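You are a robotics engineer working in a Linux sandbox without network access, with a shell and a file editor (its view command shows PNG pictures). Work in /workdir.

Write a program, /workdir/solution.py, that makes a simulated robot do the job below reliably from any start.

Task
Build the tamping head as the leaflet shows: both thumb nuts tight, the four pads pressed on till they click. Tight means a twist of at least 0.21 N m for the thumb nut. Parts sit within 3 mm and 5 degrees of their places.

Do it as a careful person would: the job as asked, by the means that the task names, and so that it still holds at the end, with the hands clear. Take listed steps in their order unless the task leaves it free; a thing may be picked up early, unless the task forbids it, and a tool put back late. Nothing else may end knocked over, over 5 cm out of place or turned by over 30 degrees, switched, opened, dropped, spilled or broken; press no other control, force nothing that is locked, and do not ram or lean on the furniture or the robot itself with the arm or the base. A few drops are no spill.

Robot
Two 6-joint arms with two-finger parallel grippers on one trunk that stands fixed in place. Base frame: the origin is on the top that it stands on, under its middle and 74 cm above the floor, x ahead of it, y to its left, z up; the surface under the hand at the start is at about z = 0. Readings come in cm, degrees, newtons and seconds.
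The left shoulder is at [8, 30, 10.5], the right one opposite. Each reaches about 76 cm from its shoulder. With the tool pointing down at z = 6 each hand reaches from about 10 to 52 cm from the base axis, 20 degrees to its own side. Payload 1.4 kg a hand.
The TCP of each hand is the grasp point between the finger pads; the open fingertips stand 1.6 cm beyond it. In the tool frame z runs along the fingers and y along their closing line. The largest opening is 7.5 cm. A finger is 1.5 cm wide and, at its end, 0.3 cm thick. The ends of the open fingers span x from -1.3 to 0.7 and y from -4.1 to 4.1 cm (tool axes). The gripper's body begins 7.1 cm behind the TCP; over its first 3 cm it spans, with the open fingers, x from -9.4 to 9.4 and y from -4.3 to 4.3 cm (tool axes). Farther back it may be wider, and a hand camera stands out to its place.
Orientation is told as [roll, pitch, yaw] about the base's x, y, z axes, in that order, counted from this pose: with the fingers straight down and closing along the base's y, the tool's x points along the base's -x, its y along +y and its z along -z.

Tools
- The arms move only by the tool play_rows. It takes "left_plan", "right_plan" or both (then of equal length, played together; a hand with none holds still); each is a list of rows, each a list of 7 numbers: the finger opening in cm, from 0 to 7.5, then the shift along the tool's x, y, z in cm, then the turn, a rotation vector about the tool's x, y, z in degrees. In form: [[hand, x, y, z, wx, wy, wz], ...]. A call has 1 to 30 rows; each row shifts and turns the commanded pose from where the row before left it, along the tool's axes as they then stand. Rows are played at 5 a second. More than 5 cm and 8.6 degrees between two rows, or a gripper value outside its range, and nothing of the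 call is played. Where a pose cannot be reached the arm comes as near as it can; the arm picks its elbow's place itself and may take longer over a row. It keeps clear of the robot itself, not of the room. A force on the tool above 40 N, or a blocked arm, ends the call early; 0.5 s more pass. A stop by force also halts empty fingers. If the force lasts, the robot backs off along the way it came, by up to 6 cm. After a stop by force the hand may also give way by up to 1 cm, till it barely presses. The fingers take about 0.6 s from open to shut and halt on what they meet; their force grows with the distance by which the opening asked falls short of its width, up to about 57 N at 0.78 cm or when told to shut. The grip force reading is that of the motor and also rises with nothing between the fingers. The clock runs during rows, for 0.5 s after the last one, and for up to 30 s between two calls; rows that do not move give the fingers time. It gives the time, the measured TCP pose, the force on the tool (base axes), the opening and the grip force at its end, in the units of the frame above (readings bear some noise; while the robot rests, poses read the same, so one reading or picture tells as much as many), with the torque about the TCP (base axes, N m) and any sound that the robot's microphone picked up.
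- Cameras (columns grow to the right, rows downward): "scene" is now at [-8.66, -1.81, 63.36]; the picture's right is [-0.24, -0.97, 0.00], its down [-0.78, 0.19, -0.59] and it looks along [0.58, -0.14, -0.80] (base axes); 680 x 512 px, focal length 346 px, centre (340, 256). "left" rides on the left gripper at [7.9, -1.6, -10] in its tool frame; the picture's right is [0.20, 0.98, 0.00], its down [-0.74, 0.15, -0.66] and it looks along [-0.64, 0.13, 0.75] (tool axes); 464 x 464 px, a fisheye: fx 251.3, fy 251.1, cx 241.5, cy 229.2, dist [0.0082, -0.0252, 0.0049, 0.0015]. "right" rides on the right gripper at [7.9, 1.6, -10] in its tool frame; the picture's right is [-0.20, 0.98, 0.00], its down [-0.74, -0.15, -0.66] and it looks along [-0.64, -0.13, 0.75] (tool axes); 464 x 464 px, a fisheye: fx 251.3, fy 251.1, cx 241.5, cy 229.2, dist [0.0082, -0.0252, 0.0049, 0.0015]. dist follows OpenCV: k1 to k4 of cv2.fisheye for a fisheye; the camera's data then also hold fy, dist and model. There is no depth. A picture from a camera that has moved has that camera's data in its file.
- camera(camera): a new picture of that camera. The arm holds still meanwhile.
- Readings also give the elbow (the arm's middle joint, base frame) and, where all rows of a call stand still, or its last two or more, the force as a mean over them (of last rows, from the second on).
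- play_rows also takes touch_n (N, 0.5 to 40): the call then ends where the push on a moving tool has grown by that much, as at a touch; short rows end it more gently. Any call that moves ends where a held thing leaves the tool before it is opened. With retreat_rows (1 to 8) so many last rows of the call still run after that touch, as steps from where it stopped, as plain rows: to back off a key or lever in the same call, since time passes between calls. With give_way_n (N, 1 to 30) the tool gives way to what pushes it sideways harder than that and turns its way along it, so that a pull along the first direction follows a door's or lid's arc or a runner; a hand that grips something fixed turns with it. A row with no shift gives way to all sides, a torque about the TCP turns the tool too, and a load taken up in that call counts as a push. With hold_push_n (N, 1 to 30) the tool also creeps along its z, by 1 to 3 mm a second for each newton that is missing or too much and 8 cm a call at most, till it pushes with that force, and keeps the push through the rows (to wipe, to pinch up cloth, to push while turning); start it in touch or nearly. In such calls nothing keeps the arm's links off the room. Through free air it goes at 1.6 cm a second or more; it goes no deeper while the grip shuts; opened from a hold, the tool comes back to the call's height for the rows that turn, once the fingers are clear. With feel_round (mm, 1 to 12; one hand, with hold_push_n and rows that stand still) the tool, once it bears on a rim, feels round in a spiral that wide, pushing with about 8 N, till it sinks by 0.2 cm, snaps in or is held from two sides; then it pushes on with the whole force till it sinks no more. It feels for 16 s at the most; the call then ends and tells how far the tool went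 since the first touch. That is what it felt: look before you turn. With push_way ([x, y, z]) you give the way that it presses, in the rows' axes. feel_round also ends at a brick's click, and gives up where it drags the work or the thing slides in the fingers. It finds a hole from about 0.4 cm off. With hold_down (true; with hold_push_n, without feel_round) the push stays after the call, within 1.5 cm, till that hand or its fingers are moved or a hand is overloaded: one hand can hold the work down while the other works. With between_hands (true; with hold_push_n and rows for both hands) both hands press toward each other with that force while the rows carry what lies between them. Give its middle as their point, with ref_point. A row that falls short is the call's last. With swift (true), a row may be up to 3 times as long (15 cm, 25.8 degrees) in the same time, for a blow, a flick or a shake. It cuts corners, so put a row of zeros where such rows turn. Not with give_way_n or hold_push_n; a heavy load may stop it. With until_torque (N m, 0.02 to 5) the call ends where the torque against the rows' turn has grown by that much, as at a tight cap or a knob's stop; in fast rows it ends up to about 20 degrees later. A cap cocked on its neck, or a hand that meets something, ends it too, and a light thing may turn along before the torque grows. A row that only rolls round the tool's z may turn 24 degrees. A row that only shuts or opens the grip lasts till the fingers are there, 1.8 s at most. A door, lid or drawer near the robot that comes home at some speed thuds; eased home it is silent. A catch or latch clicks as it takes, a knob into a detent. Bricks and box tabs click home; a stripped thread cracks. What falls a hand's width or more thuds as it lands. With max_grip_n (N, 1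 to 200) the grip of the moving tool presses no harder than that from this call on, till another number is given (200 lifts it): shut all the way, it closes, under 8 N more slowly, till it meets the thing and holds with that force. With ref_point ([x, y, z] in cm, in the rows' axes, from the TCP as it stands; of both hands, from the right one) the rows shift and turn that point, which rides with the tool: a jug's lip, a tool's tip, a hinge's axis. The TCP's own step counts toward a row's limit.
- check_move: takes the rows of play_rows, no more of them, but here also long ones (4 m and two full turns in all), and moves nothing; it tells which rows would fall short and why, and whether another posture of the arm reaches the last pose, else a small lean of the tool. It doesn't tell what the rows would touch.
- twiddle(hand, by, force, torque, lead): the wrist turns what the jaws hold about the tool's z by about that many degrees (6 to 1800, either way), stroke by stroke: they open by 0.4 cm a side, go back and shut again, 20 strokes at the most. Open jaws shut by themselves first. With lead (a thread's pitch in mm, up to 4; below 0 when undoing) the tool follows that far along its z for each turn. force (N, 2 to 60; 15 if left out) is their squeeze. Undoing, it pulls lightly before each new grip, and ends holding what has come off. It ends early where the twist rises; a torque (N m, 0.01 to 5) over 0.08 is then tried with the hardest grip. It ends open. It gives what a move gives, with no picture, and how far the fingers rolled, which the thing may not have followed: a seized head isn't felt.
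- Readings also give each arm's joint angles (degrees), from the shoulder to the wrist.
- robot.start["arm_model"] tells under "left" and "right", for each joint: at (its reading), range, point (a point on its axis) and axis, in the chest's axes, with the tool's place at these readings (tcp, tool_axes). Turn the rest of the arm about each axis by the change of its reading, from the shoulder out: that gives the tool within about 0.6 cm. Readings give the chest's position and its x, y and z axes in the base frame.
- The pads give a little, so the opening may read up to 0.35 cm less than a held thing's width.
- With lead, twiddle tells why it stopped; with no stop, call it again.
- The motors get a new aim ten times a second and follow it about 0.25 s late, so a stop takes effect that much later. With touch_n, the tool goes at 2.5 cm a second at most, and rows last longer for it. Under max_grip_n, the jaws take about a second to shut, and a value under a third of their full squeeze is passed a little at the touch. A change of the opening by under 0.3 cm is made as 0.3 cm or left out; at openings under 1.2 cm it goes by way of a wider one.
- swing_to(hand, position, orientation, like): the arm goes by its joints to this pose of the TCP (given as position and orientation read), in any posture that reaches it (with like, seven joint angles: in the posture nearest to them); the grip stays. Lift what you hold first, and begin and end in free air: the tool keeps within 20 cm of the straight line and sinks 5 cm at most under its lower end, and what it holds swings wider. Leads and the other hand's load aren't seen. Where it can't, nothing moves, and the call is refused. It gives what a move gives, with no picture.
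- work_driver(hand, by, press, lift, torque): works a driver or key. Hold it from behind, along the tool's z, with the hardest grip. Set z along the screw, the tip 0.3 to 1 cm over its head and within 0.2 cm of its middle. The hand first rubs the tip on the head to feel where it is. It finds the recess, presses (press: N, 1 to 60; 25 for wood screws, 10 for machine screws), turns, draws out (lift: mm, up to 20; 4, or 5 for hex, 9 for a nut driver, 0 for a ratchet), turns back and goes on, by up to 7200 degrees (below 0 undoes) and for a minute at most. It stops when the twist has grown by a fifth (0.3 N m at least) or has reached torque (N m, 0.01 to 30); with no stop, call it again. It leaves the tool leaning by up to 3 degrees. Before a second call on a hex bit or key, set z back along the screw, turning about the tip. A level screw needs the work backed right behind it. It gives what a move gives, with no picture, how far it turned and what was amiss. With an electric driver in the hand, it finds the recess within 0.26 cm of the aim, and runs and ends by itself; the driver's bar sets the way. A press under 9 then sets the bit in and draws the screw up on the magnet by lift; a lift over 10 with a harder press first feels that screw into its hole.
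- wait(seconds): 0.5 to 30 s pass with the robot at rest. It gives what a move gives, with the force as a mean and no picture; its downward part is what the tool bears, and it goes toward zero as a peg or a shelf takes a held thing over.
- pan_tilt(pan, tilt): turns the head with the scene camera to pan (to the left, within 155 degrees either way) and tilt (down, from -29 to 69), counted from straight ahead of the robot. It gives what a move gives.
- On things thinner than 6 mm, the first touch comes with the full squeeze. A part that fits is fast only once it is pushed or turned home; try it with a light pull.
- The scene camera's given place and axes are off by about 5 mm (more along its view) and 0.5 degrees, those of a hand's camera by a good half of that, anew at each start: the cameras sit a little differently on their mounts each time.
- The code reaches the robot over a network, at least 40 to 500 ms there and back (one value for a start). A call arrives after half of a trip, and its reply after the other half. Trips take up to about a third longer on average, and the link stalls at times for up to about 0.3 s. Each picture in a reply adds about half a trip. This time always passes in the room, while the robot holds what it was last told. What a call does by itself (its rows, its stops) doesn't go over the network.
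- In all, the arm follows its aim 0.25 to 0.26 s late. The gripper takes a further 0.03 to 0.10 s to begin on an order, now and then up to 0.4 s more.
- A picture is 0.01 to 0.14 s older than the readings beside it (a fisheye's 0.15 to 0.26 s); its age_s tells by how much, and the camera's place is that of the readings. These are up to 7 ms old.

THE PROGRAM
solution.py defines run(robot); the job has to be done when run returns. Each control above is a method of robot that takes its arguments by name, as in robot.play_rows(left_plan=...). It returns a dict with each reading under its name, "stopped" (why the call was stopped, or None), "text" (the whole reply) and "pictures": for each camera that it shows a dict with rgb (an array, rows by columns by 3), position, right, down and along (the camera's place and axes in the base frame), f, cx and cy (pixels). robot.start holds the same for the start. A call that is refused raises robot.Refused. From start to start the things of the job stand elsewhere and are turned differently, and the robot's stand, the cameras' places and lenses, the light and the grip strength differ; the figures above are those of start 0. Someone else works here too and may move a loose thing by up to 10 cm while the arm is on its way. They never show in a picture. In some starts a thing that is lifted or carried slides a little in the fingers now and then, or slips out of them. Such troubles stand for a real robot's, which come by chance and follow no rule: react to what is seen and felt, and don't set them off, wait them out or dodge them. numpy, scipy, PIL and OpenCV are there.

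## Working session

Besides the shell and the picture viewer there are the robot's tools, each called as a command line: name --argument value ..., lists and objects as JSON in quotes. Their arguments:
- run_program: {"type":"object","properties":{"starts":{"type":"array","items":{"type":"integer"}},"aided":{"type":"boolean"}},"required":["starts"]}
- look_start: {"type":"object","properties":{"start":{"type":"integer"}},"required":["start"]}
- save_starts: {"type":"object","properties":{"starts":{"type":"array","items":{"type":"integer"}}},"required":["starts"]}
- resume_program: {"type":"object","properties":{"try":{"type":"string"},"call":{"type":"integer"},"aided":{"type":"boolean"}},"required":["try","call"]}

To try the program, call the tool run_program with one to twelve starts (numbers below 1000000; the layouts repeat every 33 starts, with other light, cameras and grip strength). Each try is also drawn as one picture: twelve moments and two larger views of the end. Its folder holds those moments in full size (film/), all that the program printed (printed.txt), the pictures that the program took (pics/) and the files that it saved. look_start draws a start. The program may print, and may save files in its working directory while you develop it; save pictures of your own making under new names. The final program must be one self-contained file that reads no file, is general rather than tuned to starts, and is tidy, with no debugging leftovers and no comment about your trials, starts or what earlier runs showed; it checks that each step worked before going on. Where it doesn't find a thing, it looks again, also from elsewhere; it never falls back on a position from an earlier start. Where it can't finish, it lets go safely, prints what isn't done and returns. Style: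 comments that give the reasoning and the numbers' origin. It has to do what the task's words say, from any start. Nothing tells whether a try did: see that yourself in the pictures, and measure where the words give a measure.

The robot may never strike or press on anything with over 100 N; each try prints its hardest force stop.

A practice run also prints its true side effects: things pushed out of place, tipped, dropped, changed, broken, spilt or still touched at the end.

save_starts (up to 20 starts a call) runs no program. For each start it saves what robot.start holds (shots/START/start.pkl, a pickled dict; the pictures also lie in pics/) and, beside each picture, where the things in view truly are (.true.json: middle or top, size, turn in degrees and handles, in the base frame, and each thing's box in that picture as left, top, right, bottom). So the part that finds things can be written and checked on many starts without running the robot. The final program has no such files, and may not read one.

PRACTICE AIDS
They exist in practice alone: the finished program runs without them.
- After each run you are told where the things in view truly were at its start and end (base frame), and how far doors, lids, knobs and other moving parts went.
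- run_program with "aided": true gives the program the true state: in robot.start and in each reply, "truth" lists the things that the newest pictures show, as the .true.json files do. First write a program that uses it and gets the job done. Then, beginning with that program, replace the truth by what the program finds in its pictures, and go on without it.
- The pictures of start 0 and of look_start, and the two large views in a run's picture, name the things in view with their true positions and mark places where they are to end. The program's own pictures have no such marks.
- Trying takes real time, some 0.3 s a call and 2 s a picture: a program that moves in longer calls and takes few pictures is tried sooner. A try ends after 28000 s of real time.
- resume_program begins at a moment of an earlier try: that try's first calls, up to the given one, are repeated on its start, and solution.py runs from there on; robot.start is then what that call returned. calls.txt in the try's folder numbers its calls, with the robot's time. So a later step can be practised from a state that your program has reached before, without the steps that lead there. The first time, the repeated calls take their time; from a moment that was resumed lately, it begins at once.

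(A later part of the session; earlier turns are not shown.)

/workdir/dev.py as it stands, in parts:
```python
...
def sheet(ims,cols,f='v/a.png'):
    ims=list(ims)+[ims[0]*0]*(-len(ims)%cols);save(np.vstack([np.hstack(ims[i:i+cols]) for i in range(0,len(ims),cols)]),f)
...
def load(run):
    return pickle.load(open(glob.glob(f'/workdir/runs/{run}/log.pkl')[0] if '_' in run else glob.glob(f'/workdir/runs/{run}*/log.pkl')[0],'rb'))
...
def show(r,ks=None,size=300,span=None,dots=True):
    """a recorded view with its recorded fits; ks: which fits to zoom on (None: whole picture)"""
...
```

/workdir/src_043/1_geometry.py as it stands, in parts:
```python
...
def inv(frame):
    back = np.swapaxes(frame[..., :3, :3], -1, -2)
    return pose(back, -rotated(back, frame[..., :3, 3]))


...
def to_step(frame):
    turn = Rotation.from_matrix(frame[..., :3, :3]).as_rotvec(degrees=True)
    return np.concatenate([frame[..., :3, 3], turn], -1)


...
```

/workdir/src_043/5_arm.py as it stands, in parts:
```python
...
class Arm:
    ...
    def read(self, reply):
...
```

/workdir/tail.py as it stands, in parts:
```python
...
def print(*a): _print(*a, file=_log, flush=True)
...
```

```bash
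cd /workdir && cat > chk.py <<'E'
import sys,glob,pickle,re,numpy as np
for d in sorted(glob.glob(f'runs/{sys.argv[1]}_start*')):
    L=pickle.load(open(d+'/log.pkl','rb'));T=open(d+'/log.txt').read()
    n0=L['marks'].get('tight',{'n':0})['n'];seen={}
    for n in sorted(L.get('truth',{})):
        t=L['truth'][n];t=t if isinstance(t,list) else t['things']
        for x in t:
            if n>n0 and x['name'] in('tamping pad','thumb nut') and x['centre'][2]>8 : seen[(x['name'][:3],*np.round(np.array(x['centre'][:2])/3))]=(x['name'][:3],x['centre'][2])
    tw=[np.mean([float(v) for v in m.split()][-4:]) for m in re.findall(r'twist [\d.]+ \[(.*?)\]',T)]
    print(d[9:],'snaps',T.count('snap'),'tw',np.round(tw,2),'slow',len(re.findall('settle slow',T)),'max',max([float(x) for x in re.findall(r'settle slow \d ([\d.]+)',T)]+[0]),'pads',sorted(z for k,z in seen.values() if k=='tam' and z<11.3)[:5])
    for l in T.split('\n'):
        if l.startswith('TROUBLE') or l.startswith('TEST sho'): print('     ',re.sub(r' [~^]+.*','',l)[:130])
E
python chk.py 043
```

```text
start102 snaps 4 tw [0.36 0.36 0.39] slow 3 max 0.14 pads [10.9, 10.9, 10.9, 10.9]
      TROUBLE a guide plate is not between the fingers 272
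      TROUBLE the left arm was stopped on its way 667
start106 snaps 4 tw [0.38 0.38 0.37] slow 3 max 0.15 pads [10.9, 10.9, 10.9, 10.9]
      TROUBLE a barrel rests otherwise than it seemed to 112
start113 snaps 4 tw [0.37 0.38 0.39] slow 12 max 0.24 pads [10.9, 10.9, 10.9, 10.9]
      TROUBLE a barrel has slipped out of the hand 109
      TROUBLE the left arm was stopped on its way 162
start114 snaps 4 tw [0.37 0.37 0.43] slow 13 max 5.85 pads [10.9, 10.9, 10.9, 10.9]
      TROUBLE the fingers did not close on a barrel 140
      TEST shove 4.7 left [65.81 28.95  0.2 ] [68.63 26.11  0.2 ] [ 62.24  32.38   1.92  42.66 134.49 -15.53] 205
      TEST shoved [68.7  26.31  0.06] 1.0320669061502337 217
      TROUBLE the fingers did not close on a barrel 238
      TROUBLE something holds the hand back 254
      TROUBLE something holds the hand back 269
      TROUBLE a barrel has slipped out of the hand 319
      TROUBLE a piston rod has slipped out of the hand 399
      TROUBLE the manifold is not where it was 586 nter(arm, self.bring(arm, seat), misses)
      TROUBLE the manifold is not where it was 652 nter(arm, self.bring(arm, seat), misses)
      TROUBLE the manifold is not where it was 718 nter(arm, self.bring(arm, seat), misses)
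      TROUBLE the manifold is not where it was 784 nter(arm, self.bring(arm, seat), misses)
start119 snaps 4 tw [0.26 0.39 0.36 0.4 ] slow 8 max 0.15 pads [10.9, 10.9, 10.9, 10.9]
start123 snaps 4 tw [0.38 0.37 0.59] slow 1 max 0.08 pads [10.9, 10.9, 10.9, 10.9]
start126 snaps 4 tw [0.3  0.36 0.38 0.43] slow 1 max 0.08 pads [10.9, 10.9, 10.9, 10.9]
start127 snaps 4 tw [0.38 0.38 0.38] slow 6 max 0.19 pads [10.9, 10.9, 10.9, 10.9]
      TROUBLE something is in the way of a barrel 142 nter(arm, self.bring(arm, seat), misses)
      TROUBLE a guide plate is not between the fingers 305
start128 snaps 4 tw [0.38 0.36 0.39] slow 10 max 0.48 pads [10.9, 10.9, 10.9, 10.9]
start129 snaps 4 tw [0.37 0.37 0.37] slow 7 max 0.25 pads [10.9, 10.9, 10.9, 10.9]
      TROUBLE a pad rests otherwise than it seemed to 673
start147 snaps 4 tw [0.41 0.36 0.45] slow 17 max 0.49 pads [10.9, 10.9, 10.9, 10.9]
      TEST shove 6.2 left [65.97 29.03 -0.28] [68.8  26.2  -0.28] [ 62.3   32.24   1.45  18.31 139.    -6.66] 212
      TEST shoved [69.12 26.15 -0.32] 0.6888320399506036 225
      TROUBLE the left arm was stopped on its way 362
      TROUBLE a piston rod has slipped out of the hand 386
      TROUBLE a guide plate is not between the fingers 517
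start99 snaps 4 tw [0.37 0.36 0.43] slow 18 max 0.8 pads [10.9, 10.9, 10.9, 10.9]
      TROUBLE a guide plate is not where it was 285
```

```bash
cd /workdir && f(){ grep -v "^MARK\|^A step" runs/043_start$1/log.txt | grep -B$3 "^TROUBLE.* $2 " | cut -c1-150; echo; }; f 114 586 6; f 114 652 9; f 114 254 8; f 114 238 3;  f 114 140 3; f 127 142 8; f 127 305 3; f 102 272 3; f 147 517 3; grep -B3 -A3 "slow . 0.[5-9]" runs/043_start99/log.txt | cut -c1-120
```

```text
plan thumb nut 4.7 left [12.67  8.83] 0 10 13.8
  picked [ 0.06 -0.    0.01 -0.28 -0.02  0.55] 2.81 578
  held [ 0.03  0.05 -0.02 -0.   -0.02 -0.07] 1.00 38
  held [-0.03  0.04 -0.42  0.16  0.13 -0.  ] 1.00 38
  work None 0.48 115
find manifold [ 0.35 -0.13 -0.06  0.59  0.4  -0.56] 0.8377862595419847
TROUBLE the manifold is not where it was 586 nter(arm, self.bring(arm, seat), misses)

  down [-0.04  0.18  0.11  0.08 -0.1  -0.24] 0.7956938591653016
calibrated left True 7 [-0.05  0.68  0.21 -0.93 -1.12  1.73] [31.25  3.35 -0.    0.    0.   55.25]
calibrated right True 7 [ 0.12  0.03  0.92 -0.43 -1.9   3.51] [31.13  2.97  0.   -0.    0.   55.81]
plan thumb nut 7.4 left [45.82 38.05] 0 20 13.8
  picked [ 0.04 -0.05 -0.04  0.74  0.14 -0.31] 2.81 645
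  held [-0.02  0.03 -0.03 -0.03 -0.02 -0.03] 1.00 38
  held [ 0.01  0.01 -0.01 -0.01  0.08 -0.01] 0.89 34
  work None 0.46 134
find manifold [ 0.32 -0.16  0.05  0.61  0.21 -0.47] 0.8377862595419847
TROUBLE the manifold is not where it was 652 nter(arm, self.bring(arm, seat), misses)

  settle slow 3 0.39 229
  settle slow 4 0.10 230
  settle slow 5 0.47 231
  settle slow 6 0.16 232
  settle slow 7 0.19 233
TROUBLE the fingers did not close on a barrel 238 ~~~~~~~~~^^^^^^^^^^^^^^^^^
plan barrel 18.3 left [79.96 30.12] 0 67 (array([48., 38.]), 0)
  settle slow 3 5.52 254
TROUBLE something holds the hand back 254 ^^^^^^^^^^^^^^^^^^^^^^^^^^^^^^^^^^^^^^^^

  settle slow 5 0.47 231
  settle slow 6 0.16 232
  settle slow 7 0.19 233
TROUBLE the fingers did not close on a barrel 238 ~~~~~~~~~^^^^^^^^^^^^^^^^^

  dip [0. 0.] [-0.05  0.04] z -0.52 press 0.38 [ 0.07  0.63 -0.22] 113
  inspect True [-0.09  0.   -0.08  1.4  -0.67 -0.03] 0.97 68
plan barrel 9.6 left [75.11 14.5 ] 0 60 (array([ 24., -26.]), 0)
TROUBLE the fingers did not close on a barrel 140 ~~~~~~~~~^^^^^^^^^^^^^^^^^

plan barrel 3.2 right [ 7.33 -7.  ] 0 -20 -9.0
  picked [ 0.03 -0.08  0.15  1.01  0.31  0.26] 3.08 128
  held [-0.03 -0.03  0.02  0.31  1.18  0.  ] 1.00 43
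  held [ 0.49 -0.22 -0.31 -3.59 -6.31 -0.03] 0.63 26
  work [-0.03  0.02  0.01  0.01 -0.04 -0.08] 0.77 96
  held [-0.21  0.14  0.01  1.5   2.51  0.01] 0.74 17
  work [ 0.02 -0.04  0.04 -0.02 -0.08  0.01] 0.85 110
  dip [0. 0.] [0.17 1.5 ] z -0.19 press 1.93 [ 0.11  8.32 -1.66] 142
TROUBLE something is in the way of a barrel 142 nter(arm, self.bring(arm, seat), misses)

  inspect True [-0.11 -0.05  0.31  0.61 -1.56  0.  ] 0.23 6
  inspect True [-0.01 -0.02  0.08  0.22 -0.29  0.  ] 0.73 19
plan guide plate 0.5 right [ 22.88 -21.76] 0 10 0.0
TROUBLE a guide plate is not between the fingers 305 ~~~~~~~~~^^^^^^^^^^^^^^^^^

  sink [-0.01 -0.06  0.22 -0.09 -0.13 -0.02]
  inspect True [ 0.02 -0.02  0.01  0.49  0.3  -0.  ] 0.80 20
plan guide plate 0.7 right [26.28 17.02] 0 20 0.0
TROUBLE a guide plate is not between the fingers 272 ~~~~~~~~~^^^^^^^^^^^^^^^^^

  sink [-0.05 -0.03  0.13  0.11 -0.05 -0.05]
  inspect True [-0.01 -0.    0.04  0.11 -0.27  0.  ] 0.69 18
plan guide plate 1.4 right [32.59 21.12] 0 30 0.0
TROUBLE a guide plate is not between the fingers 517 ~~~~~~~~~^^^^^^^^^^^^^^^^^

  settle slow 4 0.17 486
  settle slow 5 0.10 487
  settle slow 6 0.34 488
  settle slow 7 0.53 489
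  grip 35 [ 0.02  0.58 -0.2 ] 2.87 492
    turned 168 [-0.07 -0.02 -0.03] 0.07 None
  grip 35 [0.   0.47 0.22] 2.84 499
--
  grip 35 [-0.09  0.62  0.07] 2.88 507
    turned 168 [-0.14 -0.03  0.2 ] 0.05 None
  settle slow 3 0.38 514
  settle slow 4 0.80 515
  settle slow 5 0.29 516
  settle slow 6 0.09 517
  settle slow 7 0.57 518
  grip 35 [ 0.02  0.69 -0.11] 2.84 522
    turned 168 [-0.08 -0.    0.11] 0.06 None
  settle slow 3 0.15 529
```

```bash
cd /workdir && cat > t.py <<'E'
from dev import *
def tr(L,n,name):
    T=L['truth'].get(n,[]);T=T if isinstance(T,list) else T['things'];return [(t['centre'],t.get('yaw')) for t in T if t['name']==name]
ims=[]
L=load('043_start114')
for lo,hi in((580,585),(646,651),(712,717),(778,783),(840,860)):
    V=[v for v in L['views'] if lo<=v['n']<=hi and any(f['name']=='outline' for f in v['fits'])][:1]
    for v in V:
        ks=[i for i,f in enumerate(v['fits']) if f['name']=='outline'];print(v['n'],v['side'],[(round(v['fits'][i]['share'],2),v['fits'][i]['count'],to_step(inv(v['fits'][i]['expected'])@v['fits'][i]['frame'])) for i in ks])
        ims.append(show(dict(v,fits=[v['fits'][ks[0]]]),None,464))
sheet(ims[:3],3)
for s,n0 in((127,305),(102,272),(147,517)):
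    L=load(f'043_start{s}')
    for v in L['views']:
        if n0-7<=v['n']<=n0+6: print(s,v['n'],[(to_step(f['frame'])[[0,1,5]],round(f['share'],2),f['count']) for f in v['fits'] if f['name']=='plate_outline'][:1],tr(L,v['n'],'guide plate'))
E
python t.py | sed 's/np.float64//g;s/np.int64//g;s/array//g' | cut -c1-260
```

```text
583 left [((0.42), (102), ([-0.07,  0.04,  0.05,  0.11,  0.08, -0.08])), ((0.48), (115), ([-0.17, -0.18,  0.18, -0.15,  0.07, -0.68]))]
649 left [((0.44), (130), ([-0.09, -0.05,  0.06,  0.06,  0.17,  0.01])), ((0.46), (134), ([-0.1 , -0.07,  0.04,  0.13,  0.13,  0.09]))]
715 left [((0.5), (127), ([-0.25,  0.07,  0.19,  0.05,  0.25,  0.16])), ((0.48), (123), ([-0.29,  0.08,  0.13, -0.01,  0.14,  0.15]))]
781 left [((0.39), (84), ([-0.21,  0.07,  0.08,  0.05,  0.19,  0.07])), ((0.37), (80), ([-0.23,  0.07,  0.05, -0.  ,  0.04,  0.07]))]
848 left [((0.58), (170), ([-0.24, -0.04,  0.18, -0.1 ,  0.3 ,  0.07]))]
127 299 [(([ 23.08, -21.66,  89.7 ]), (0.94), (271))] [([23.0, -22.0, 0.6], -90.0)]
127 302 [(([ 21.94, -21.42,  89.58]), (0.69), (203))] [([21.9, -27.7, 0.6], -90.0)]
127 305 [(([ 21.96, -27.33,  89.6 ]), (0.99), (216))] [([21.9, -27.7, 0.6], -90.0)]
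127 307 [(([ 21.94, -27.36,  89.68]), (0.99), (227))] [([21.9, -27.7, 0.6], -90.0)]
127 310 [(([ 21.91, -27.43,  89.45]), (0.96), (292))] [([21.9, -27.7, 0.6], -90.0)]
102 266 [(([27.37, 17.42, 42.05]), (0.28), (83))] [([19.1, 10.3, 0.6], -138.0)]
102 269 [(([24.07, 14.45, 42.07]), (0.74), (225))] [([19.1, 10.3, 0.6], -138.0)]
102 272 [(([19.62, 10.45, 42.  ]), (0.99), (169))] [([19.1, 10.3, 0.6], -138.0)]
102 274 [(([19.55, 10.4 , 42.  ]), (0.97), (289))] [([19.1, 10.3, 0.6], -138.0)]
102 277 [(([19.48, 10.41, 42.1 ]), (1.0), (305))] [([19.1, 10.3, 0.6], -138.0)]
147 511 [(([32.52, 21.33, 45.29]), (0.92), (247))] [([32.6, 21.2, 0.6], -135.0)]
147 514 [(([32.99, 20.27, 45.62]), (0.65), (197))] [([37.3, 24.4, 0.6], -135.0)]
147 517 [(([37.19, 24.44, 45.43]), (0.93), (297))] [([37.3, 24.4, 0.6], -135.0)]
147 521 [(([37.31, 24.55, 44.5 ]), (0.77), (220))] [([37.3, 24.4, 0.6], -135.0)]
```

View /workdir/v/a.png

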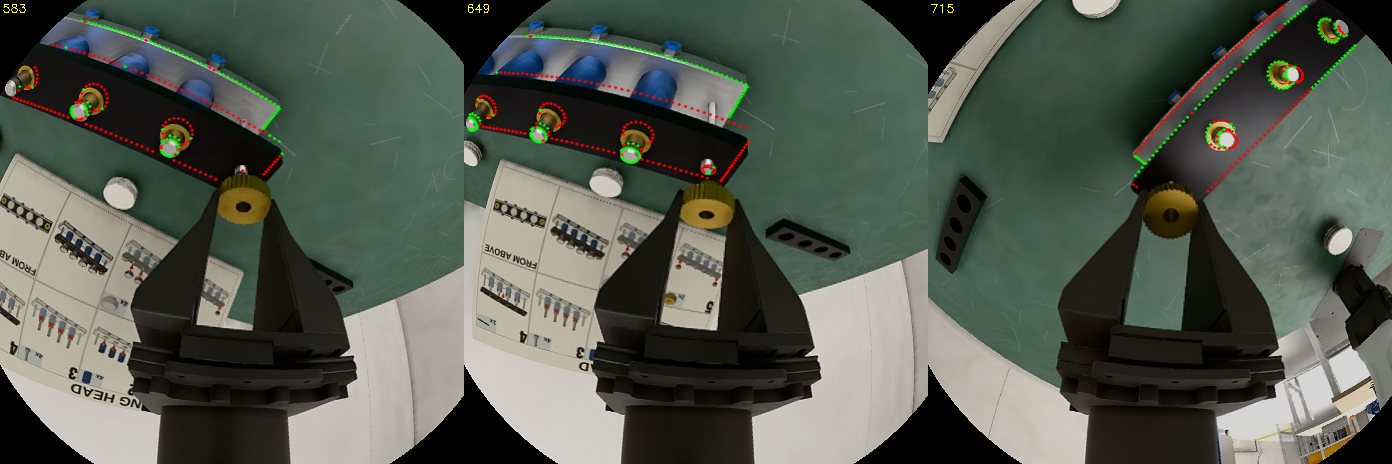

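```bash
cd /workdir && ls && wc -l src/*.py && cat dev.py && cat lg.sh && cat chk.py
```

```text
__pycache__
build.sh
cal2.py
cal3.py
cal_lib.py
chk.py
dev.py
dry.py
dryf.py
e0.py
e1.py
e10.py
e2.py
e3.py
e4.py
e5.py
e6.py
e7.py
e8.py
e9.py
e_nop.py
fallen.pkl
fd.py
fits.pkl
flip.py
furn.pkl
furn2.pkl
lg.sh
lint.py
mont.py
nl.sh
old
olddev.py
p1.py
p2.py
patch.py
pics
probe.pkl
runs
shots
solution.py
spots.pkl
src
src_030
src_032
src_036
src_038
src_039
src_040
src_040a
src_041
src_043
start0
t.py
t2.py
tail.py
v
why.py
   147 src/1_geometry.py
   266 src/2_parts.py
   164 src/3_sight.py
   115 src/3b_spot.py
   150 src/4_linkage.py
   250 src/5_arm.py
   105 src/6_belief.py
   198 src/7_plan.py
   268 src/8_bench.py
   406 src/8b_handling.py
   308 src/9_job.py
  2377 total
import glob,pickle,json,time
for _f in sorted(glob.glob('/workdir/src/[0-9]*.py')): exec(compile(open(_f).read(),_f,'exec'))
from PIL import Image
np.set_printoptions(precision=2,suppress=True,linewidth=170)
def save(a,f): Image.fromarray(np.clip(a,0,255).astype(np.uint8)).save(f)
def crop(v,items,size=300,span=None,dots=True):
    """items: list of (frame,outline); zoomed crop with the samples drawn"""
    D=[(v.visible(f,o),*v.drawn(f,v.visible(f,o))) for f,o in items];P=np.vstack([d[1] for d in D])
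    if not len(P): return np.zeros((size,size,3),np.uint8)
    c=(P.min(0)+P.max(0))/2;span=span or (P.max(0)-P.min(0)).max()*1.25+8;k=size/span
    A=np.array([[k,0,size/2-k*c[0]],[0,k,size/2-k*c[1]]]);im=np.clip(cv2.warpAffine(v.image,A,(size,size),flags=cv2.INTER_CUBIC),0,255).astype(np.uint8)
    for e,p,n in D:
        if not len(e) or not dots: continue
        f,st=v.edges_near(p,n,e[:,9:],2);ok=(st>1)&(abs(((f-p)*n).sum(1))<1)
        for q,o in zip(p,ok): cv2.circle(im,tuple(np.int32((q@A[:,:2].T+A[:,2])*16)),16,(0,255,0) if o else (255,0,0),-1,cv2.LINE_AA,4)
    return im
def sheet(ims,cols,f='v/a.png'):
    ims=list(ims)+[ims[0]*0]*(-len(ims)%cols);save(np.vstack([np.hstack(ims[i:i+cols]) for i in range(0,len(ims),cols)]),f)
KN={'cylinder barrel':BARREL,'piston rod':ROD,'tamping pad':PAD,'thumb nut':NUT,'guide plate':PLATE,'air manifold':MANIFOLD}

def truth(s):
    T={}
    for c in('scene','left','right'):
        for t in json.load(open(f'/workdir/shots/{s}/pics/000_{c}.true.json'))['things']:
            if t['name'] in KN: T[tuple(t['centre'])]=Thing(KN[t['name']],pose((0,0,t['yaw']),(*t['centre'][:2],0)))
    return list(T.values())
def load(run):
    return pickle.load(open(glob.glob(f'/workdir/runs/{run}/log.pkl')[0] if '_' in run else glob.glob(f'/workdir/runs/{run}*/log.pkl')[0],'rb'))
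def asview(r,k=-1):
    v=View(r['pic']);f=r['fits'][k] if r['fits'] else None
    v.frame=f['camera'] if f else r['tool']@r['mount']
    if f: v.blockers=[Solid(*b) for b in f['blockers']]
    return v
def show(r,ks=None,size=300,span=None,dots=True):
    """a recorded view with its recorded fits; ks: which fits to zoom on (None: whole picture)"""
    im=View(r['pic']).image;F=r['fits'] if ks is None else [r['fits'][k] for k in ks]
    P=np.vstack([f['px'] for f in F]+[np.zeros((0,2))])
    if ks is None or not len(P): c=np.array([232,232.]);span=464
    else: c=(P.min(0)+P.max(0))/2;span=span or (P.max(0)-P.min(0)).max()*1.3+10
    k=size/span;A=np.array([[k,0,size/2-k*c[0]],[0,k,size/2-k*c[1]]]);im=np.clip(cv2.warpAffine(im,A,(size,size),flags=cv2.INTER_CUBIC),0,255).astype(np.uint8)
    for f in F if dots else []:
        for q,o in zip(f['px'],f['ok']): cv2.circle(im,tuple(np.int32((q@A[:,:2].T+A[:,2])*16)),14,(0,255,0) if o else (255,0,0),-1,cv2.LINE_AA,4)
    cv2.putText(im,str(r['n']),(2,12),0,.4,(255,255,0));return im
def lags(L,start=None):
    """per play_rows call: side, n, commands (all rows), reading before, reading after, reply"""
    start=start or list(L['marks'].values())[0]['start'];out=[];K={h:Linkage(start,h) for h in('left','right')};C={};Q={}
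    rd=lambda r,h:pose(Rotation.from_euler('xyz',r[h+'_orientation'],degrees=True).as_matrix()@DOWN,r[h+'_position'])
    for n,k,kw,r in L['calls']:
        if k=='swing_to': h=kw['hand'];C[h]=pose(Rotation.from_euler('xyz',kw['orientation'],degrees=True).as_matrix()@DOWN,kw['position']);Q[h]=K[h].solve(rd(r,h))
        if k=='play_rows':
            h='left' if 'left_plan' in kw else 'right';cs=[]
            if h not in C: continue
            for row in kw[h+'_plan']: C[h]=C[h]@to_pose(np.array(row[1:]));cs.append(C[h])
            q=K[h].solve(rd(r,h));out.append(dict(h=h,n=n,c=K[h].solve(np.array(cs)),q0=Q[h],q=q,r=r,K=K[h]));Q[h]=q
            if 'now the measured' in r['text']: C[h]=rd(r,h)
    return out
def plot(x,y,c=None,ylim=None,title='',size=(230,260),xlim=None):
    W,H=size;im=np.full((H,W,3),255,np.uint8);x=np.asarray(x,float);y=np.asarray(y,float);xl=xlim or (x.min(),x.max()+1e-6);yl=ylim or (y.min(),y.max()+1e-6)
    fx=lambda a:int(8+(a-xl[0])/(xl[1]-xl[0])*(W-16));fy=lambda a:int(H-14-(a-yl[0])/(yl[1]-yl[0])*(H-28))
    for g in np.arange(np.ceil(yl[0]*2),yl[1]*2+.01)/2 if yl[1]-yl[0]<6 else np.linspace(*yl,5): cv2.line(im,(0,fy(g)),(W,fy(g)),(150,)*3 if g==0 else (225,)*3)
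    for i in range(len(x)): cv2.circle(im,(fx(x[i]),fy(y[i])),2,c[i] if c else (0,0,0),-1)
    cv2.putText(im,f'{title} y{yl[0]:.1f}..{yl[1]:.1f}',(2,11),0,.38,(0,0,0));cv2.putText(im,f'x {xl[0]:.2f}..{xl[1]:.2f}',(2,H-3),0,.38,(0,0,0));im[:,-1]=0;return im
def lagrows(L,start,m=None):
    """(side,n,joint,direction,lag,load) for joints that ended a call moving"""
    K={h:Linkage(start,h) for h in('left','right')};out=[]
    rd=lambda r,h:pose(Rotation.from_euler('xyz',r[h+'_orientation'],degrees=True).as_matrix()@DOWN,r[h+'_position'])
    C={h:K[h].place(a['command']) for h,a in zip(('left','right'),m['arms'])} if m else {};Q={h:a['reading'] for h,a in zip(('left','right'),m['arms'])} if m else {}
    for n,k,kw,r in L['calls']:
        if k=='swing_to': h=kw['hand'];C[h]=pose(Rotation.from_euler('xyz',kw['orientation'],degrees=True).as_matrix()@DOWN,kw['position']);Q[h]=K[h].solve(rd(r,h))
        if k!='play_rows': continue
        h='left' if 'left_plan' in kw else 'right'
        if h not in C: continue
        cs=[C[h]]
        for row in kw[h+'_plan']: C[h]=C[h]@to_pose(np.array(row[1:]));cs.append(C[h])
        cs=K[h].solve(np.array(cs));q=K[h].solve(rd(r,h))
        if 'now the measured' in r['text']: C[h]=rd(r,h)
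        elif 'out of reach' not in r['text']:
            for j in range(6):
                d=np.diff(cs[:,j]);d=d[:-4] if j==1 and len(d)>4 else d;d=d[abs(d)>.02]
                if len(d) and abs(q[j]-Q[h][j])>.5 and (np.sign(d[-3:])==np.sign(q[j]-Q[h][j])).all(): out.append((h=='right',n,j,np.sign(d[-1]),cs[-1,j]-q[j],K[h].loads(q)[j],abs(d[-1]),len(cs)-1))
        Q[h]=q
    return np.array(out,float)
def trace(L,st,m,h,lo,hi):
    K=Linkage(st,h);a=m['arms'][h=='right'] if m else None;C=K.place(a['command']) if m else None;Q=a['reading'] if m else None
    rd=lambda r:pose(Rotation.from_euler('xyz',r[h+'_orientation'],degrees=True).as_matrix()@DOWN,r[h+'_position'])
    for n,k,kw,r in L['calls']:
        if k=='swing_to' and kw['hand']==h: C=pose(Rotation.from_euler('xyz',kw['orientation'],degrees=True).as_matrix()@DOWN,kw['position']);Q=K.solve(rd(r))
        if k!='play_rows' or h+'_plan' not in kw: continue
        c0=K.solve(C)
        for row in kw[h+'_plan']: C=C@to_pose(np.array(row[1:]))
        q=K.solve(rd(r));c=K.solve(C)
        if lo<=n<=hi: print(n,len(kw[h+'_plan']),'dc',c-c0,'dq',q-Q,'lag',c-q)
        Q=q
        if 'now the measured' in r['text']: C=rd(r)
S=lambda s:pickle.load(open(f'/workdir/shots/{s}/start.pkl','rb'))
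class Fake: pass
def offline(folder,name):
    """the job as it was at a mark, without a robot"""
    m=load(folder)['marks'][name];r=Fake();r.start=m['start'];job=Job(r);K={k.name:k for k,_ in CUES};T=lambda t:t and Thing(K[t[0]],*t[1:])
    job.loose,job.fitted,job.furniture=[T(t) for t in m['loose']],[T(t) for t in m['fitted']],[T(t) for t in m['furniture'] if isinstance(t,tuple)]
    for a,d in zip(job.arms,m['arms']): a.state[:]=d.pop('state');d['held']=T(d['held']);a.__dict__.update(d);a.linkage=a.stated.moved(a.footing(a.errors))
    return job
#!/bin/bash
# lg.sh run start [n]: compact event log
grep -E "^TEST [df]|^TEST r|^TROUBLE|^plan|^Giving|^moved" runs/$1_start$2/log.txt | grep -v "TROUBLE TEST" | grep -vE "^plan.*\] 0 -?[0-9]+ -?[0-9.]+$" | sed -E 's/ +/ /g; s/array//; s/ ~.*//; s/ File.*//; s/^TROUBLE/T/; s/([0-9])\.[0-9]+/\1/g; s/\. / /g;s/\.\]/]/g; s/Not done.*//' | cut -c1-100 | head -${3:-40}
import sys,glob,pickle,re,numpy as np
for d in sorted(glob.glob(f'runs/{sys.argv[1]}_start*')):
    L=pickle.load(open(d+'/log.pkl','rb'));T=open(d+'/log.txt').read()
    n0=L['marks'].get('tight',{'n':0})['n'];seen={}
    for n in sorted(L.get('truth',{})):
        t=L['truth'][n];t=t if isinstance(t,list) else t['things']
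        for x in t:
            if n>n0 and x['name'] in('tamping pad','thumb nut') and x['centre'][2]>8 : seen[(x['name'][:3],*np.round(np.array(x['centre'][:2])/3))]=(x['name'][:3],x['centre'][2])
    tw=[np.mean([float(v) for v in m.split()][-4:]) for m in re.findall(r'twist [\d.]+ \[(.*?)\]',T)]
    print(d[9:],'snaps',T.count('snap'),'tw',np.round(tw,2),'slow',len(re.findall('settle slow',T)),'max',max([float(x) for x in re.findall(r'settle slow \d ([\d.]+)',T)]+[0]),'pads',sorted(z for k,z in seen.values() if k=='tam' and z<11.3)[:5])
    for l in T.split('\n'):
        if l.startswith('TROUBLE') or l.startswith('TEST sho'): print('     ',re.sub(r' [~^]+.*','',l)[:130])
```

```bash
cd /workdir && cat src/9_job.py
```

```text
# ---------------------------------------------------------------------------- the job

# The seats on the manifold, in the leaflet's order.
SEATS = {kind: [shift(x, 0, z) for x in xs] for kind, xs, z in [
    (BARREL, PORTS, DECK), (ROD, PORTS, SPIGOT_TOP), (PLATE, [0], BARREL_TOP), (NUT, STUDS, PLATE_TOP),
    (PAD, PORTS, ROD_TOP - SOCKET)]}
THREAD = 0.125  # cm for each turn (M8)
NUT_START = 0.75  # how high over the plate a nut comes to rest on its stud, unturned
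NUT_PINCH = 1.2
NUT_OPENING = 4.5
STROKE_STEP = 8  # degrees
# The twist as read, in N m: 0.21 are asked for, and the wrist's friction adds 0.08. A weak grip may slip
# before TIGHT is reached; then FIRM has to do.
TIGHT = 0.36
FIRM = 0.31


class Job(Handling):

    def vacant(self, kind):
        taken = [thing.place[0] for thing in self.fitted if thing.kind is kind]
        return [seat for seat in SEATS[kind] if seat[0, 3] not in taken]

    def fit(self, kind, left):
        """Fits a part of this kind, so that so many of its seats are left."""
        for _ in range(6):
            if len(self.vacant(kind)) <= left:
                mark(self, '%s%d' % (kind.name[-3:], left))  #DBG
                return
            if self.mislaid or not self.parts(kind):
                self.search(kind)
            self.calibrate_arms()
            arm, part, lean, target = self.plan(kind, self.vacant(kind))
            self.pick(arm, part, lean)
            if isinstance(target, Thing):
                self.attempt = arm, lean, target.place
                self.set_down(arm, target)
            else:
                self.attempt = arm, lean, carry(arm.manifold, target[:3, 3])
                self.join(arm, target)
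        raise Trouble(f'a {kind.name} does not get within reach of its place')

    def join(self, arm, seat):
        kind, misses, arm.clicked = arm.held.kind, [], False
        for _ in range(4):
            goal = self.enter(arm, self.bring(arm, seat), misses)
            if goal is None:
                continue
            if kind is NUT or (self.press(arm) if kind is PAD else self.sink(arm, goal)):
                break
            self.rise(arm, ENTRY[kind] + HOVER - self.height(arm, goal))
            if kind is PAD:  # the push has tilted it in the fingers, so it has to be taken anew
                raise Trouble('a pad does not click')
        else:
            raise Trouble(f'a {kind.name} does not go home')
        part = Thing(kind, shift(z=NUT_START * (kind is NUT)) @ seat)
        self.let_go(arm)
        self.fitted.append(part)
        self.confirm(arm, part)

    def confirm(self, arm, part):
        """Checks that a fitted part is on its seat, from here or else from farther off."""
        if self.inspect(arm, part):
            return
        around = carry(arm.manifold, part.place + part.kind.top * Z) + 7 * circle(4)
        for joints in lookouts(arm, around, self.obstacles(arm), 3, (14, 24)):
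            self.travel(arm, joints)
            if self.inspect(arm, part):
                return
        self.fitted.remove(part)
        self.mislaid = True
        raise Trouble(f'a {part.kind.name} has not stayed in its place')

    def inspect(self, arm, part):
        """Whether a fitted part is seen in its place; against the bright manifold it may seem 0.5 cm off."""
        view = arm.look()
        seen = self.sight_work(arm, view)
        frame = (arm.manifold if seen is None else seen) @ part.frame
        view.blockers = arm.in_the_way() + self.work_solids(arm, part)
        fit = view.find(frame, part.kind.outline, deviations(0.2, 0.2, 0.3, 2, 2, 1))
        print('  inspect', seen is not None, to_step(inv(frame) @ fit.frame), '%.2f %d' % (fit.share, fit.count))  #DBG
        return fit.good(0.45, 12) and length(fit.frame[:3, 3] - frame[:3, 3]) < 0.75

    def press(self, arm):
        """Presses the held pad down ever harder. Tells whether it clicked."""
        for force in (6, 12, 18, 24, 28, 32):
            if arm.clicked:
                break
            command = arm.bearing(carry(arm.tool, arm.held.place), -force * Z)
            arm.steady(list(np.linspace(arm.command, command, 4)[1:]), free=False)
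            print('  press', force, arm.reply[arm.side + '_contact_force'])  #DBG
        return arm.clicked

    # ---- the nuts

    def stroke(self, nut):
        """An arm and its tool poses, in the nut's frame, for the longest clockwise stroke. The wrist's
        last axis passes beside the fingers, so the whole arm has to circle the stud."""
        leans = np.arange(-10, 41, 10)
        heights = NUT_PINCH + np.maximum(leans, 0) / 80  # a leaning finger's front corner dips towards the plate
        pinches = pose(turns(Y, -leans) @ DOWN, np.outer(heights, Z)) @ shift(0, 0, -PINCH[2])
        tools = pose(turns(Z, -np.arange(0, 720, STROKE_STEP))) @ pinches[:, None]
        best = (0,)
        for arm in self.ready_arms():
            frame = arm.manifold @ shift(nut.place[0], 0, PLATE_TOP)
            costs = effort(arm, frame @ tools, NUT_START + 1.6, NUT_OPENING, self.fixtures(arm, nut))
            costs += self.wariness(arm, carry(arm.manifold, nut.place))[np.searchsorted(LEANS, leans), None]
            joints = arm.linkage.solve(frame @ tools)
            for lean, cost, row, postures in zip(leans, costs, tools, joints):
                smooth = np.isfinite(cost[:-1] + cost[1:]) & (np.nan_to_num(abs(np.diff(postures, axis=0))).max(1) < 20)
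                for first in range(360 // STROKE_STEP):
                    count = np.argmin(np.r_[smooth[first:first + 27], False])
                    if count > 2:
                        merit = count / (1 + abs(lean) / 80 + cost[first:first + count + 1].mean() / 20)
                        best = max(best, (merit, arm, lean, row[first:first + count + 1]), key=lambda entry: entry[0])
        if not best[0]:
            raise Trouble('no arm can turn a thumb nut')
        print('stroke', best[1].side, best[2], STROKE_STEP * (len(best[3]) - 1), '%.1f' % best[0])  #DBG
        _, arm, lean, tools = best
        self.attempt = arm, np.searchsorted(LEANS, lean), carry(arm.manifold, nut.place)
        return arm, tools

    def reach_nut(self, nut):
        """Brings open fingers over a nut. Returns the arm and the tool poses of its stroke."""
        arm, tools = self.stroke(nut)
        hover = arm.linkage.solve(shift(z=1.6) @ arm.manifold @ nut.frame @ tools[0])
        self.make_room(arm, hover)
        arm.opening = NUT_OPENING
        self.travel(arm, hover)
        arm.anchor()
        if not self.inspect(arm, nut):
            raise Trouble('a thumb nut is not to be seen on its stud')
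        arm.settle(arm.manifold @ nut.frame @ tools[0], PINCH, 0.8, 0.2)
        return arm, tools

    def grip_nut(self, arm, nut, tools, force):
        """Centres the fingers on a nut and shuts them. Returns the postures of the stroke."""
        tools = arm.manifold @ nut.frame @ tools
        pinch = carry(tools[0], PINCH)
        if length((carry(arm.tool, PINCH) - pinch)[:2]) > 0.25:
            arm.settle(tools[0], PINCH, 0, 0.15)
        for _ in range(2):
            if abs(carry(arm.tool, PINCH)[2] - pinch[2]) > 0.22:
                arm.lower(PINCH, pinch[2])
        e = to_step(inv(tools[0]) @ arm.tool)[:3]  #DBG
        arm.set_opening(0, max_grip_n=force)
        print('  grip', force, e, arm.gap, self.robot.n)  #DBG
        if not NUT.fills(arm.gap):
            raise Trouble('the fingers did not close on a thumb nut')
        return arm.linkage.solve(tools)

    def release_nut(self, arm, nut, tools, path):
        """Opens the fingers and takes them back to the start of the stroke. Returns how far they had got."""
        steps = np.argmin(length(path - arm.joints))
        print('    turned', steps * STROKE_STEP, to_step(inv(arm.linkage.place(path[steps])) @ arm.tool)[:3], arm.reply[arm.side + '_wrist_torque'][2], arm.reply['stopped'])  #DBG
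        nut.frame[2, 3] = max(nut.place[2] - THREAD * steps * STROKE_STEP / 360, PLATE_TOP)
        if not NUT.fills(arm.gap):
            raise Trouble('the fingers slipped off a thumb nut')
        arm.relax()
        arm.set_opening(NUT_OPENING)
        arm.follow(arm.linkage.solve(arm.manifold @ nut.frame @ tools[steps::-1]))
        return steps * STROKE_STEP

    def twist_on(self, arm, nut, tools):
        """Turns the gripped nut on in small steps, each by what the wrist's twist still lacks. Returns the
        twist that it stands, as a mean of four readings, since they scatter by 0.04 N m."""
        angle, twists = 0, [0, 0, 0]
        while len(twists) < 19 and np.mean(twists[-4:]) <= TIGHT and angle < STROKE_STEP * (len(tools) - 2):
            angle += np.clip((TIGHT + 0.1 - twists[-1]) / STIFFNESS[5], 0, 2.2)
            arm.play(arm.lead([arm.linkage.solve(arm.manifold @ nut.frame @ pose((0, 0, -angle)) @ tools[0])]) * 3)
            twists.append(arm.reply[arm.side + '_wrist_torque'][2])
        print('    twist %.1f' % angle, np.array(twists[3:]), '%.1f' % to_step(inv(arm.manifold @ nut.frame) @ arm.tool @ inv(tools[0]))[5], arm.reply[arm.side + '_gripper_force'])  #DBG
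        return np.mean(twists[-4:])

    def screw(self, nut, gap=-np.inf):
        """Turns a nut down till it is tight or, counting the turns, till a gap is left between it and the
        plate. Returns the angle that it went."""
        arm, tools = self.reach_nut(nut)
        total, stops, tight = 0, 0, False
        while total < 9 * 360 and stops < 6:
            steps = int(min((nut.place[2] - PLATE_TOP - gap) / THREAD * 360 / STROKE_STEP, len(tools) - 1))
            if tight or steps < 2:
                self.rise(arm, 2.0)
                self.inspect(arm, nut), self.inspect(arm, next(thing for thing in self.fitted if thing.kind is PLATE))  #DBG
                return total
            # This grip slips before the thread could strip.
            path = self.grip_nut(arm, nut, tools[:steps + 1], 35)
            free = arm.play(arm.lead(path[1:]), until_torque=0.25)
            angle = self.release_nut(arm, nut, tools, path)
            stops += not free or angle == 0
            if not free:
                path = self.grip_nut(arm, nut, tools, 200)
                tight = self.twist_on(arm, nut, tools) > (TIGHT if stops < 3 else FIRM)
                angle += self.release_nut(arm, nut, tools, path)
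            total += angle
            if tight:
                nut.frame[2, 3] = PLATE_TOP
        raise Trouble('a thumb nut does not get tight')

    def fasten(self):
        """The studs stand outside the barrels, so a nut that is run home alone levers the plate's other
        end up. So the first nut stops just short; then they are tightened in turn, till one no longer gives."""
        first, second = (thing for thing in self.fitted if thing.kind is NUT)
        self.persist(self.screw, first, 0.04)
        for number, nut in enumerate([second, first] * 3):
            if self.persist(self.screw, nut) < 45 and number > 1:
                mark(self, 'tight')  #DBG
                return
        raise Trouble('the thumb nuts keep coming loose')

    # ---- the whole

    def recover(self):
        """Gets the hands clear and empty after a step has failed."""
        if self.attempt:
            self.setbacks.append(self.attempt)
        self.attempt = None
        for arm in self.arms:
            if arm.held and not arm.held.kind.fills(arm.gap):
                arm.held, self.mislaid = None, True
                self.slipped.append(arm.tool[:3, 3] * (1, 1, 0))
            if not arm.held and arm.opening == 0:
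                arm.relax()
                arm.set_opening(min(arm.gap + 1.5, WIDE_OPEN))
            for _ in range(4):
                centres, radii = arm.balls(arm.joints, arm.gap, arm.held)
                if clearance((centres, radii), self.loose_solids() + self.work_solids(arm)) < 1.2:
                    self.rise(arm, 1.5)
            if arm.held:
                self.set_down(arm, self.handiest(arm))

    def handiest(self, arm):
        """The easiest spot for the held part, upright if that can be."""
        kind = arm.held.kind
        spots = [spot for tilt in kind.tilts[:2] for spot in self.spots(kind, 40, tilt)]
        return min(spots, key=lambda spot: spot.tilt + effort(
            arm, spot.frame @ spins(kind) @ inv(arm.held.frame), LIFT, narrow(kind), self.fixtures(arm), False).min())

    def persist(self, step, *arguments):
        """Does a step; when it fails, puts things right and takes it up again."""
        for number in range(8):
            try:
                if number:
                    self.recover()
                result, self.attempt = step(*arguments), None
                return result
            except Trouble as trouble:
                reason = str(trouble)
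                print('TROUBLE', trouble, self.robot.n, traceback.format_exc().split('\n')[-5].strip()[-40:])  #DBG
            except ValueError:  # a pose that is out of reach has no joint angles to plan with
                reason = 'a move could not be worked out'
                print('TROUBLE VALUE', self.robot.n, traceback.format_exc())  #DBG
            mark(self, 'trouble%d' % self.robot.n)  #DBG
            print(f'A step has failed, as {reason}.')
        raise Trouble(reason)

    def calibrate_arms(self):
        if not self.ready_arms():
            for arm in self.arms:
                self.calibrate(arm)
        if not self.ready_arms():
            self.find_manifold()
            raise Trouble("the hands' cameras do not make out the manifold")

    def get_ready(self):
        for arm in self.arms:
            arm.anchor()
        self.survey()
        for arm in self.arms:
            if not arm.calibrated:
                self.calibrate(arm)
        mark(self, 'ready')  #DBG

    def fit_all(self, kind):
        for left in reversed(range(len(SEATS[kind]))):
            self.persist(self.fit, kind, left)

    def withdraw(self):
        """Puts down what is still in a hand and gets both hands clear."""
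        self.recover()
        for arm in self.arms:
            self.park(arm)


def run(robot):
    job = Job(robot)
    steps = [('looking the bench over', job.persist, job.get_ready),
             ('fitting the barrels', job.fit_all, BARREL),
             ('fitting the piston rods', job.fit_all, ROD),
             ('fitting the guide plate', job.fit_all, PLATE),
             ('starting the thumb nuts', job.fit_all, NUT),
             ('tightening the thumb nuts', job.fasten),
             ('pressing the pads on', job.fit_all, PAD)]
    for number, (_, step, *arguments) in enumerate(steps):
        try:
            step(*arguments)
        except Trouble as trouble:
            print(f"Giving up, as {trouble}. Not done: {', '.join(name for name, *_ in steps[number:])}.")
            break
    else:
        print('The tamping head is built.')
    try:
        job.persist(job.withdraw)
    except Trouble as trouble:
        print(f'The hands could not be withdrawn, as {trouble}.')
    mark(job, 'end')  #DBG
```

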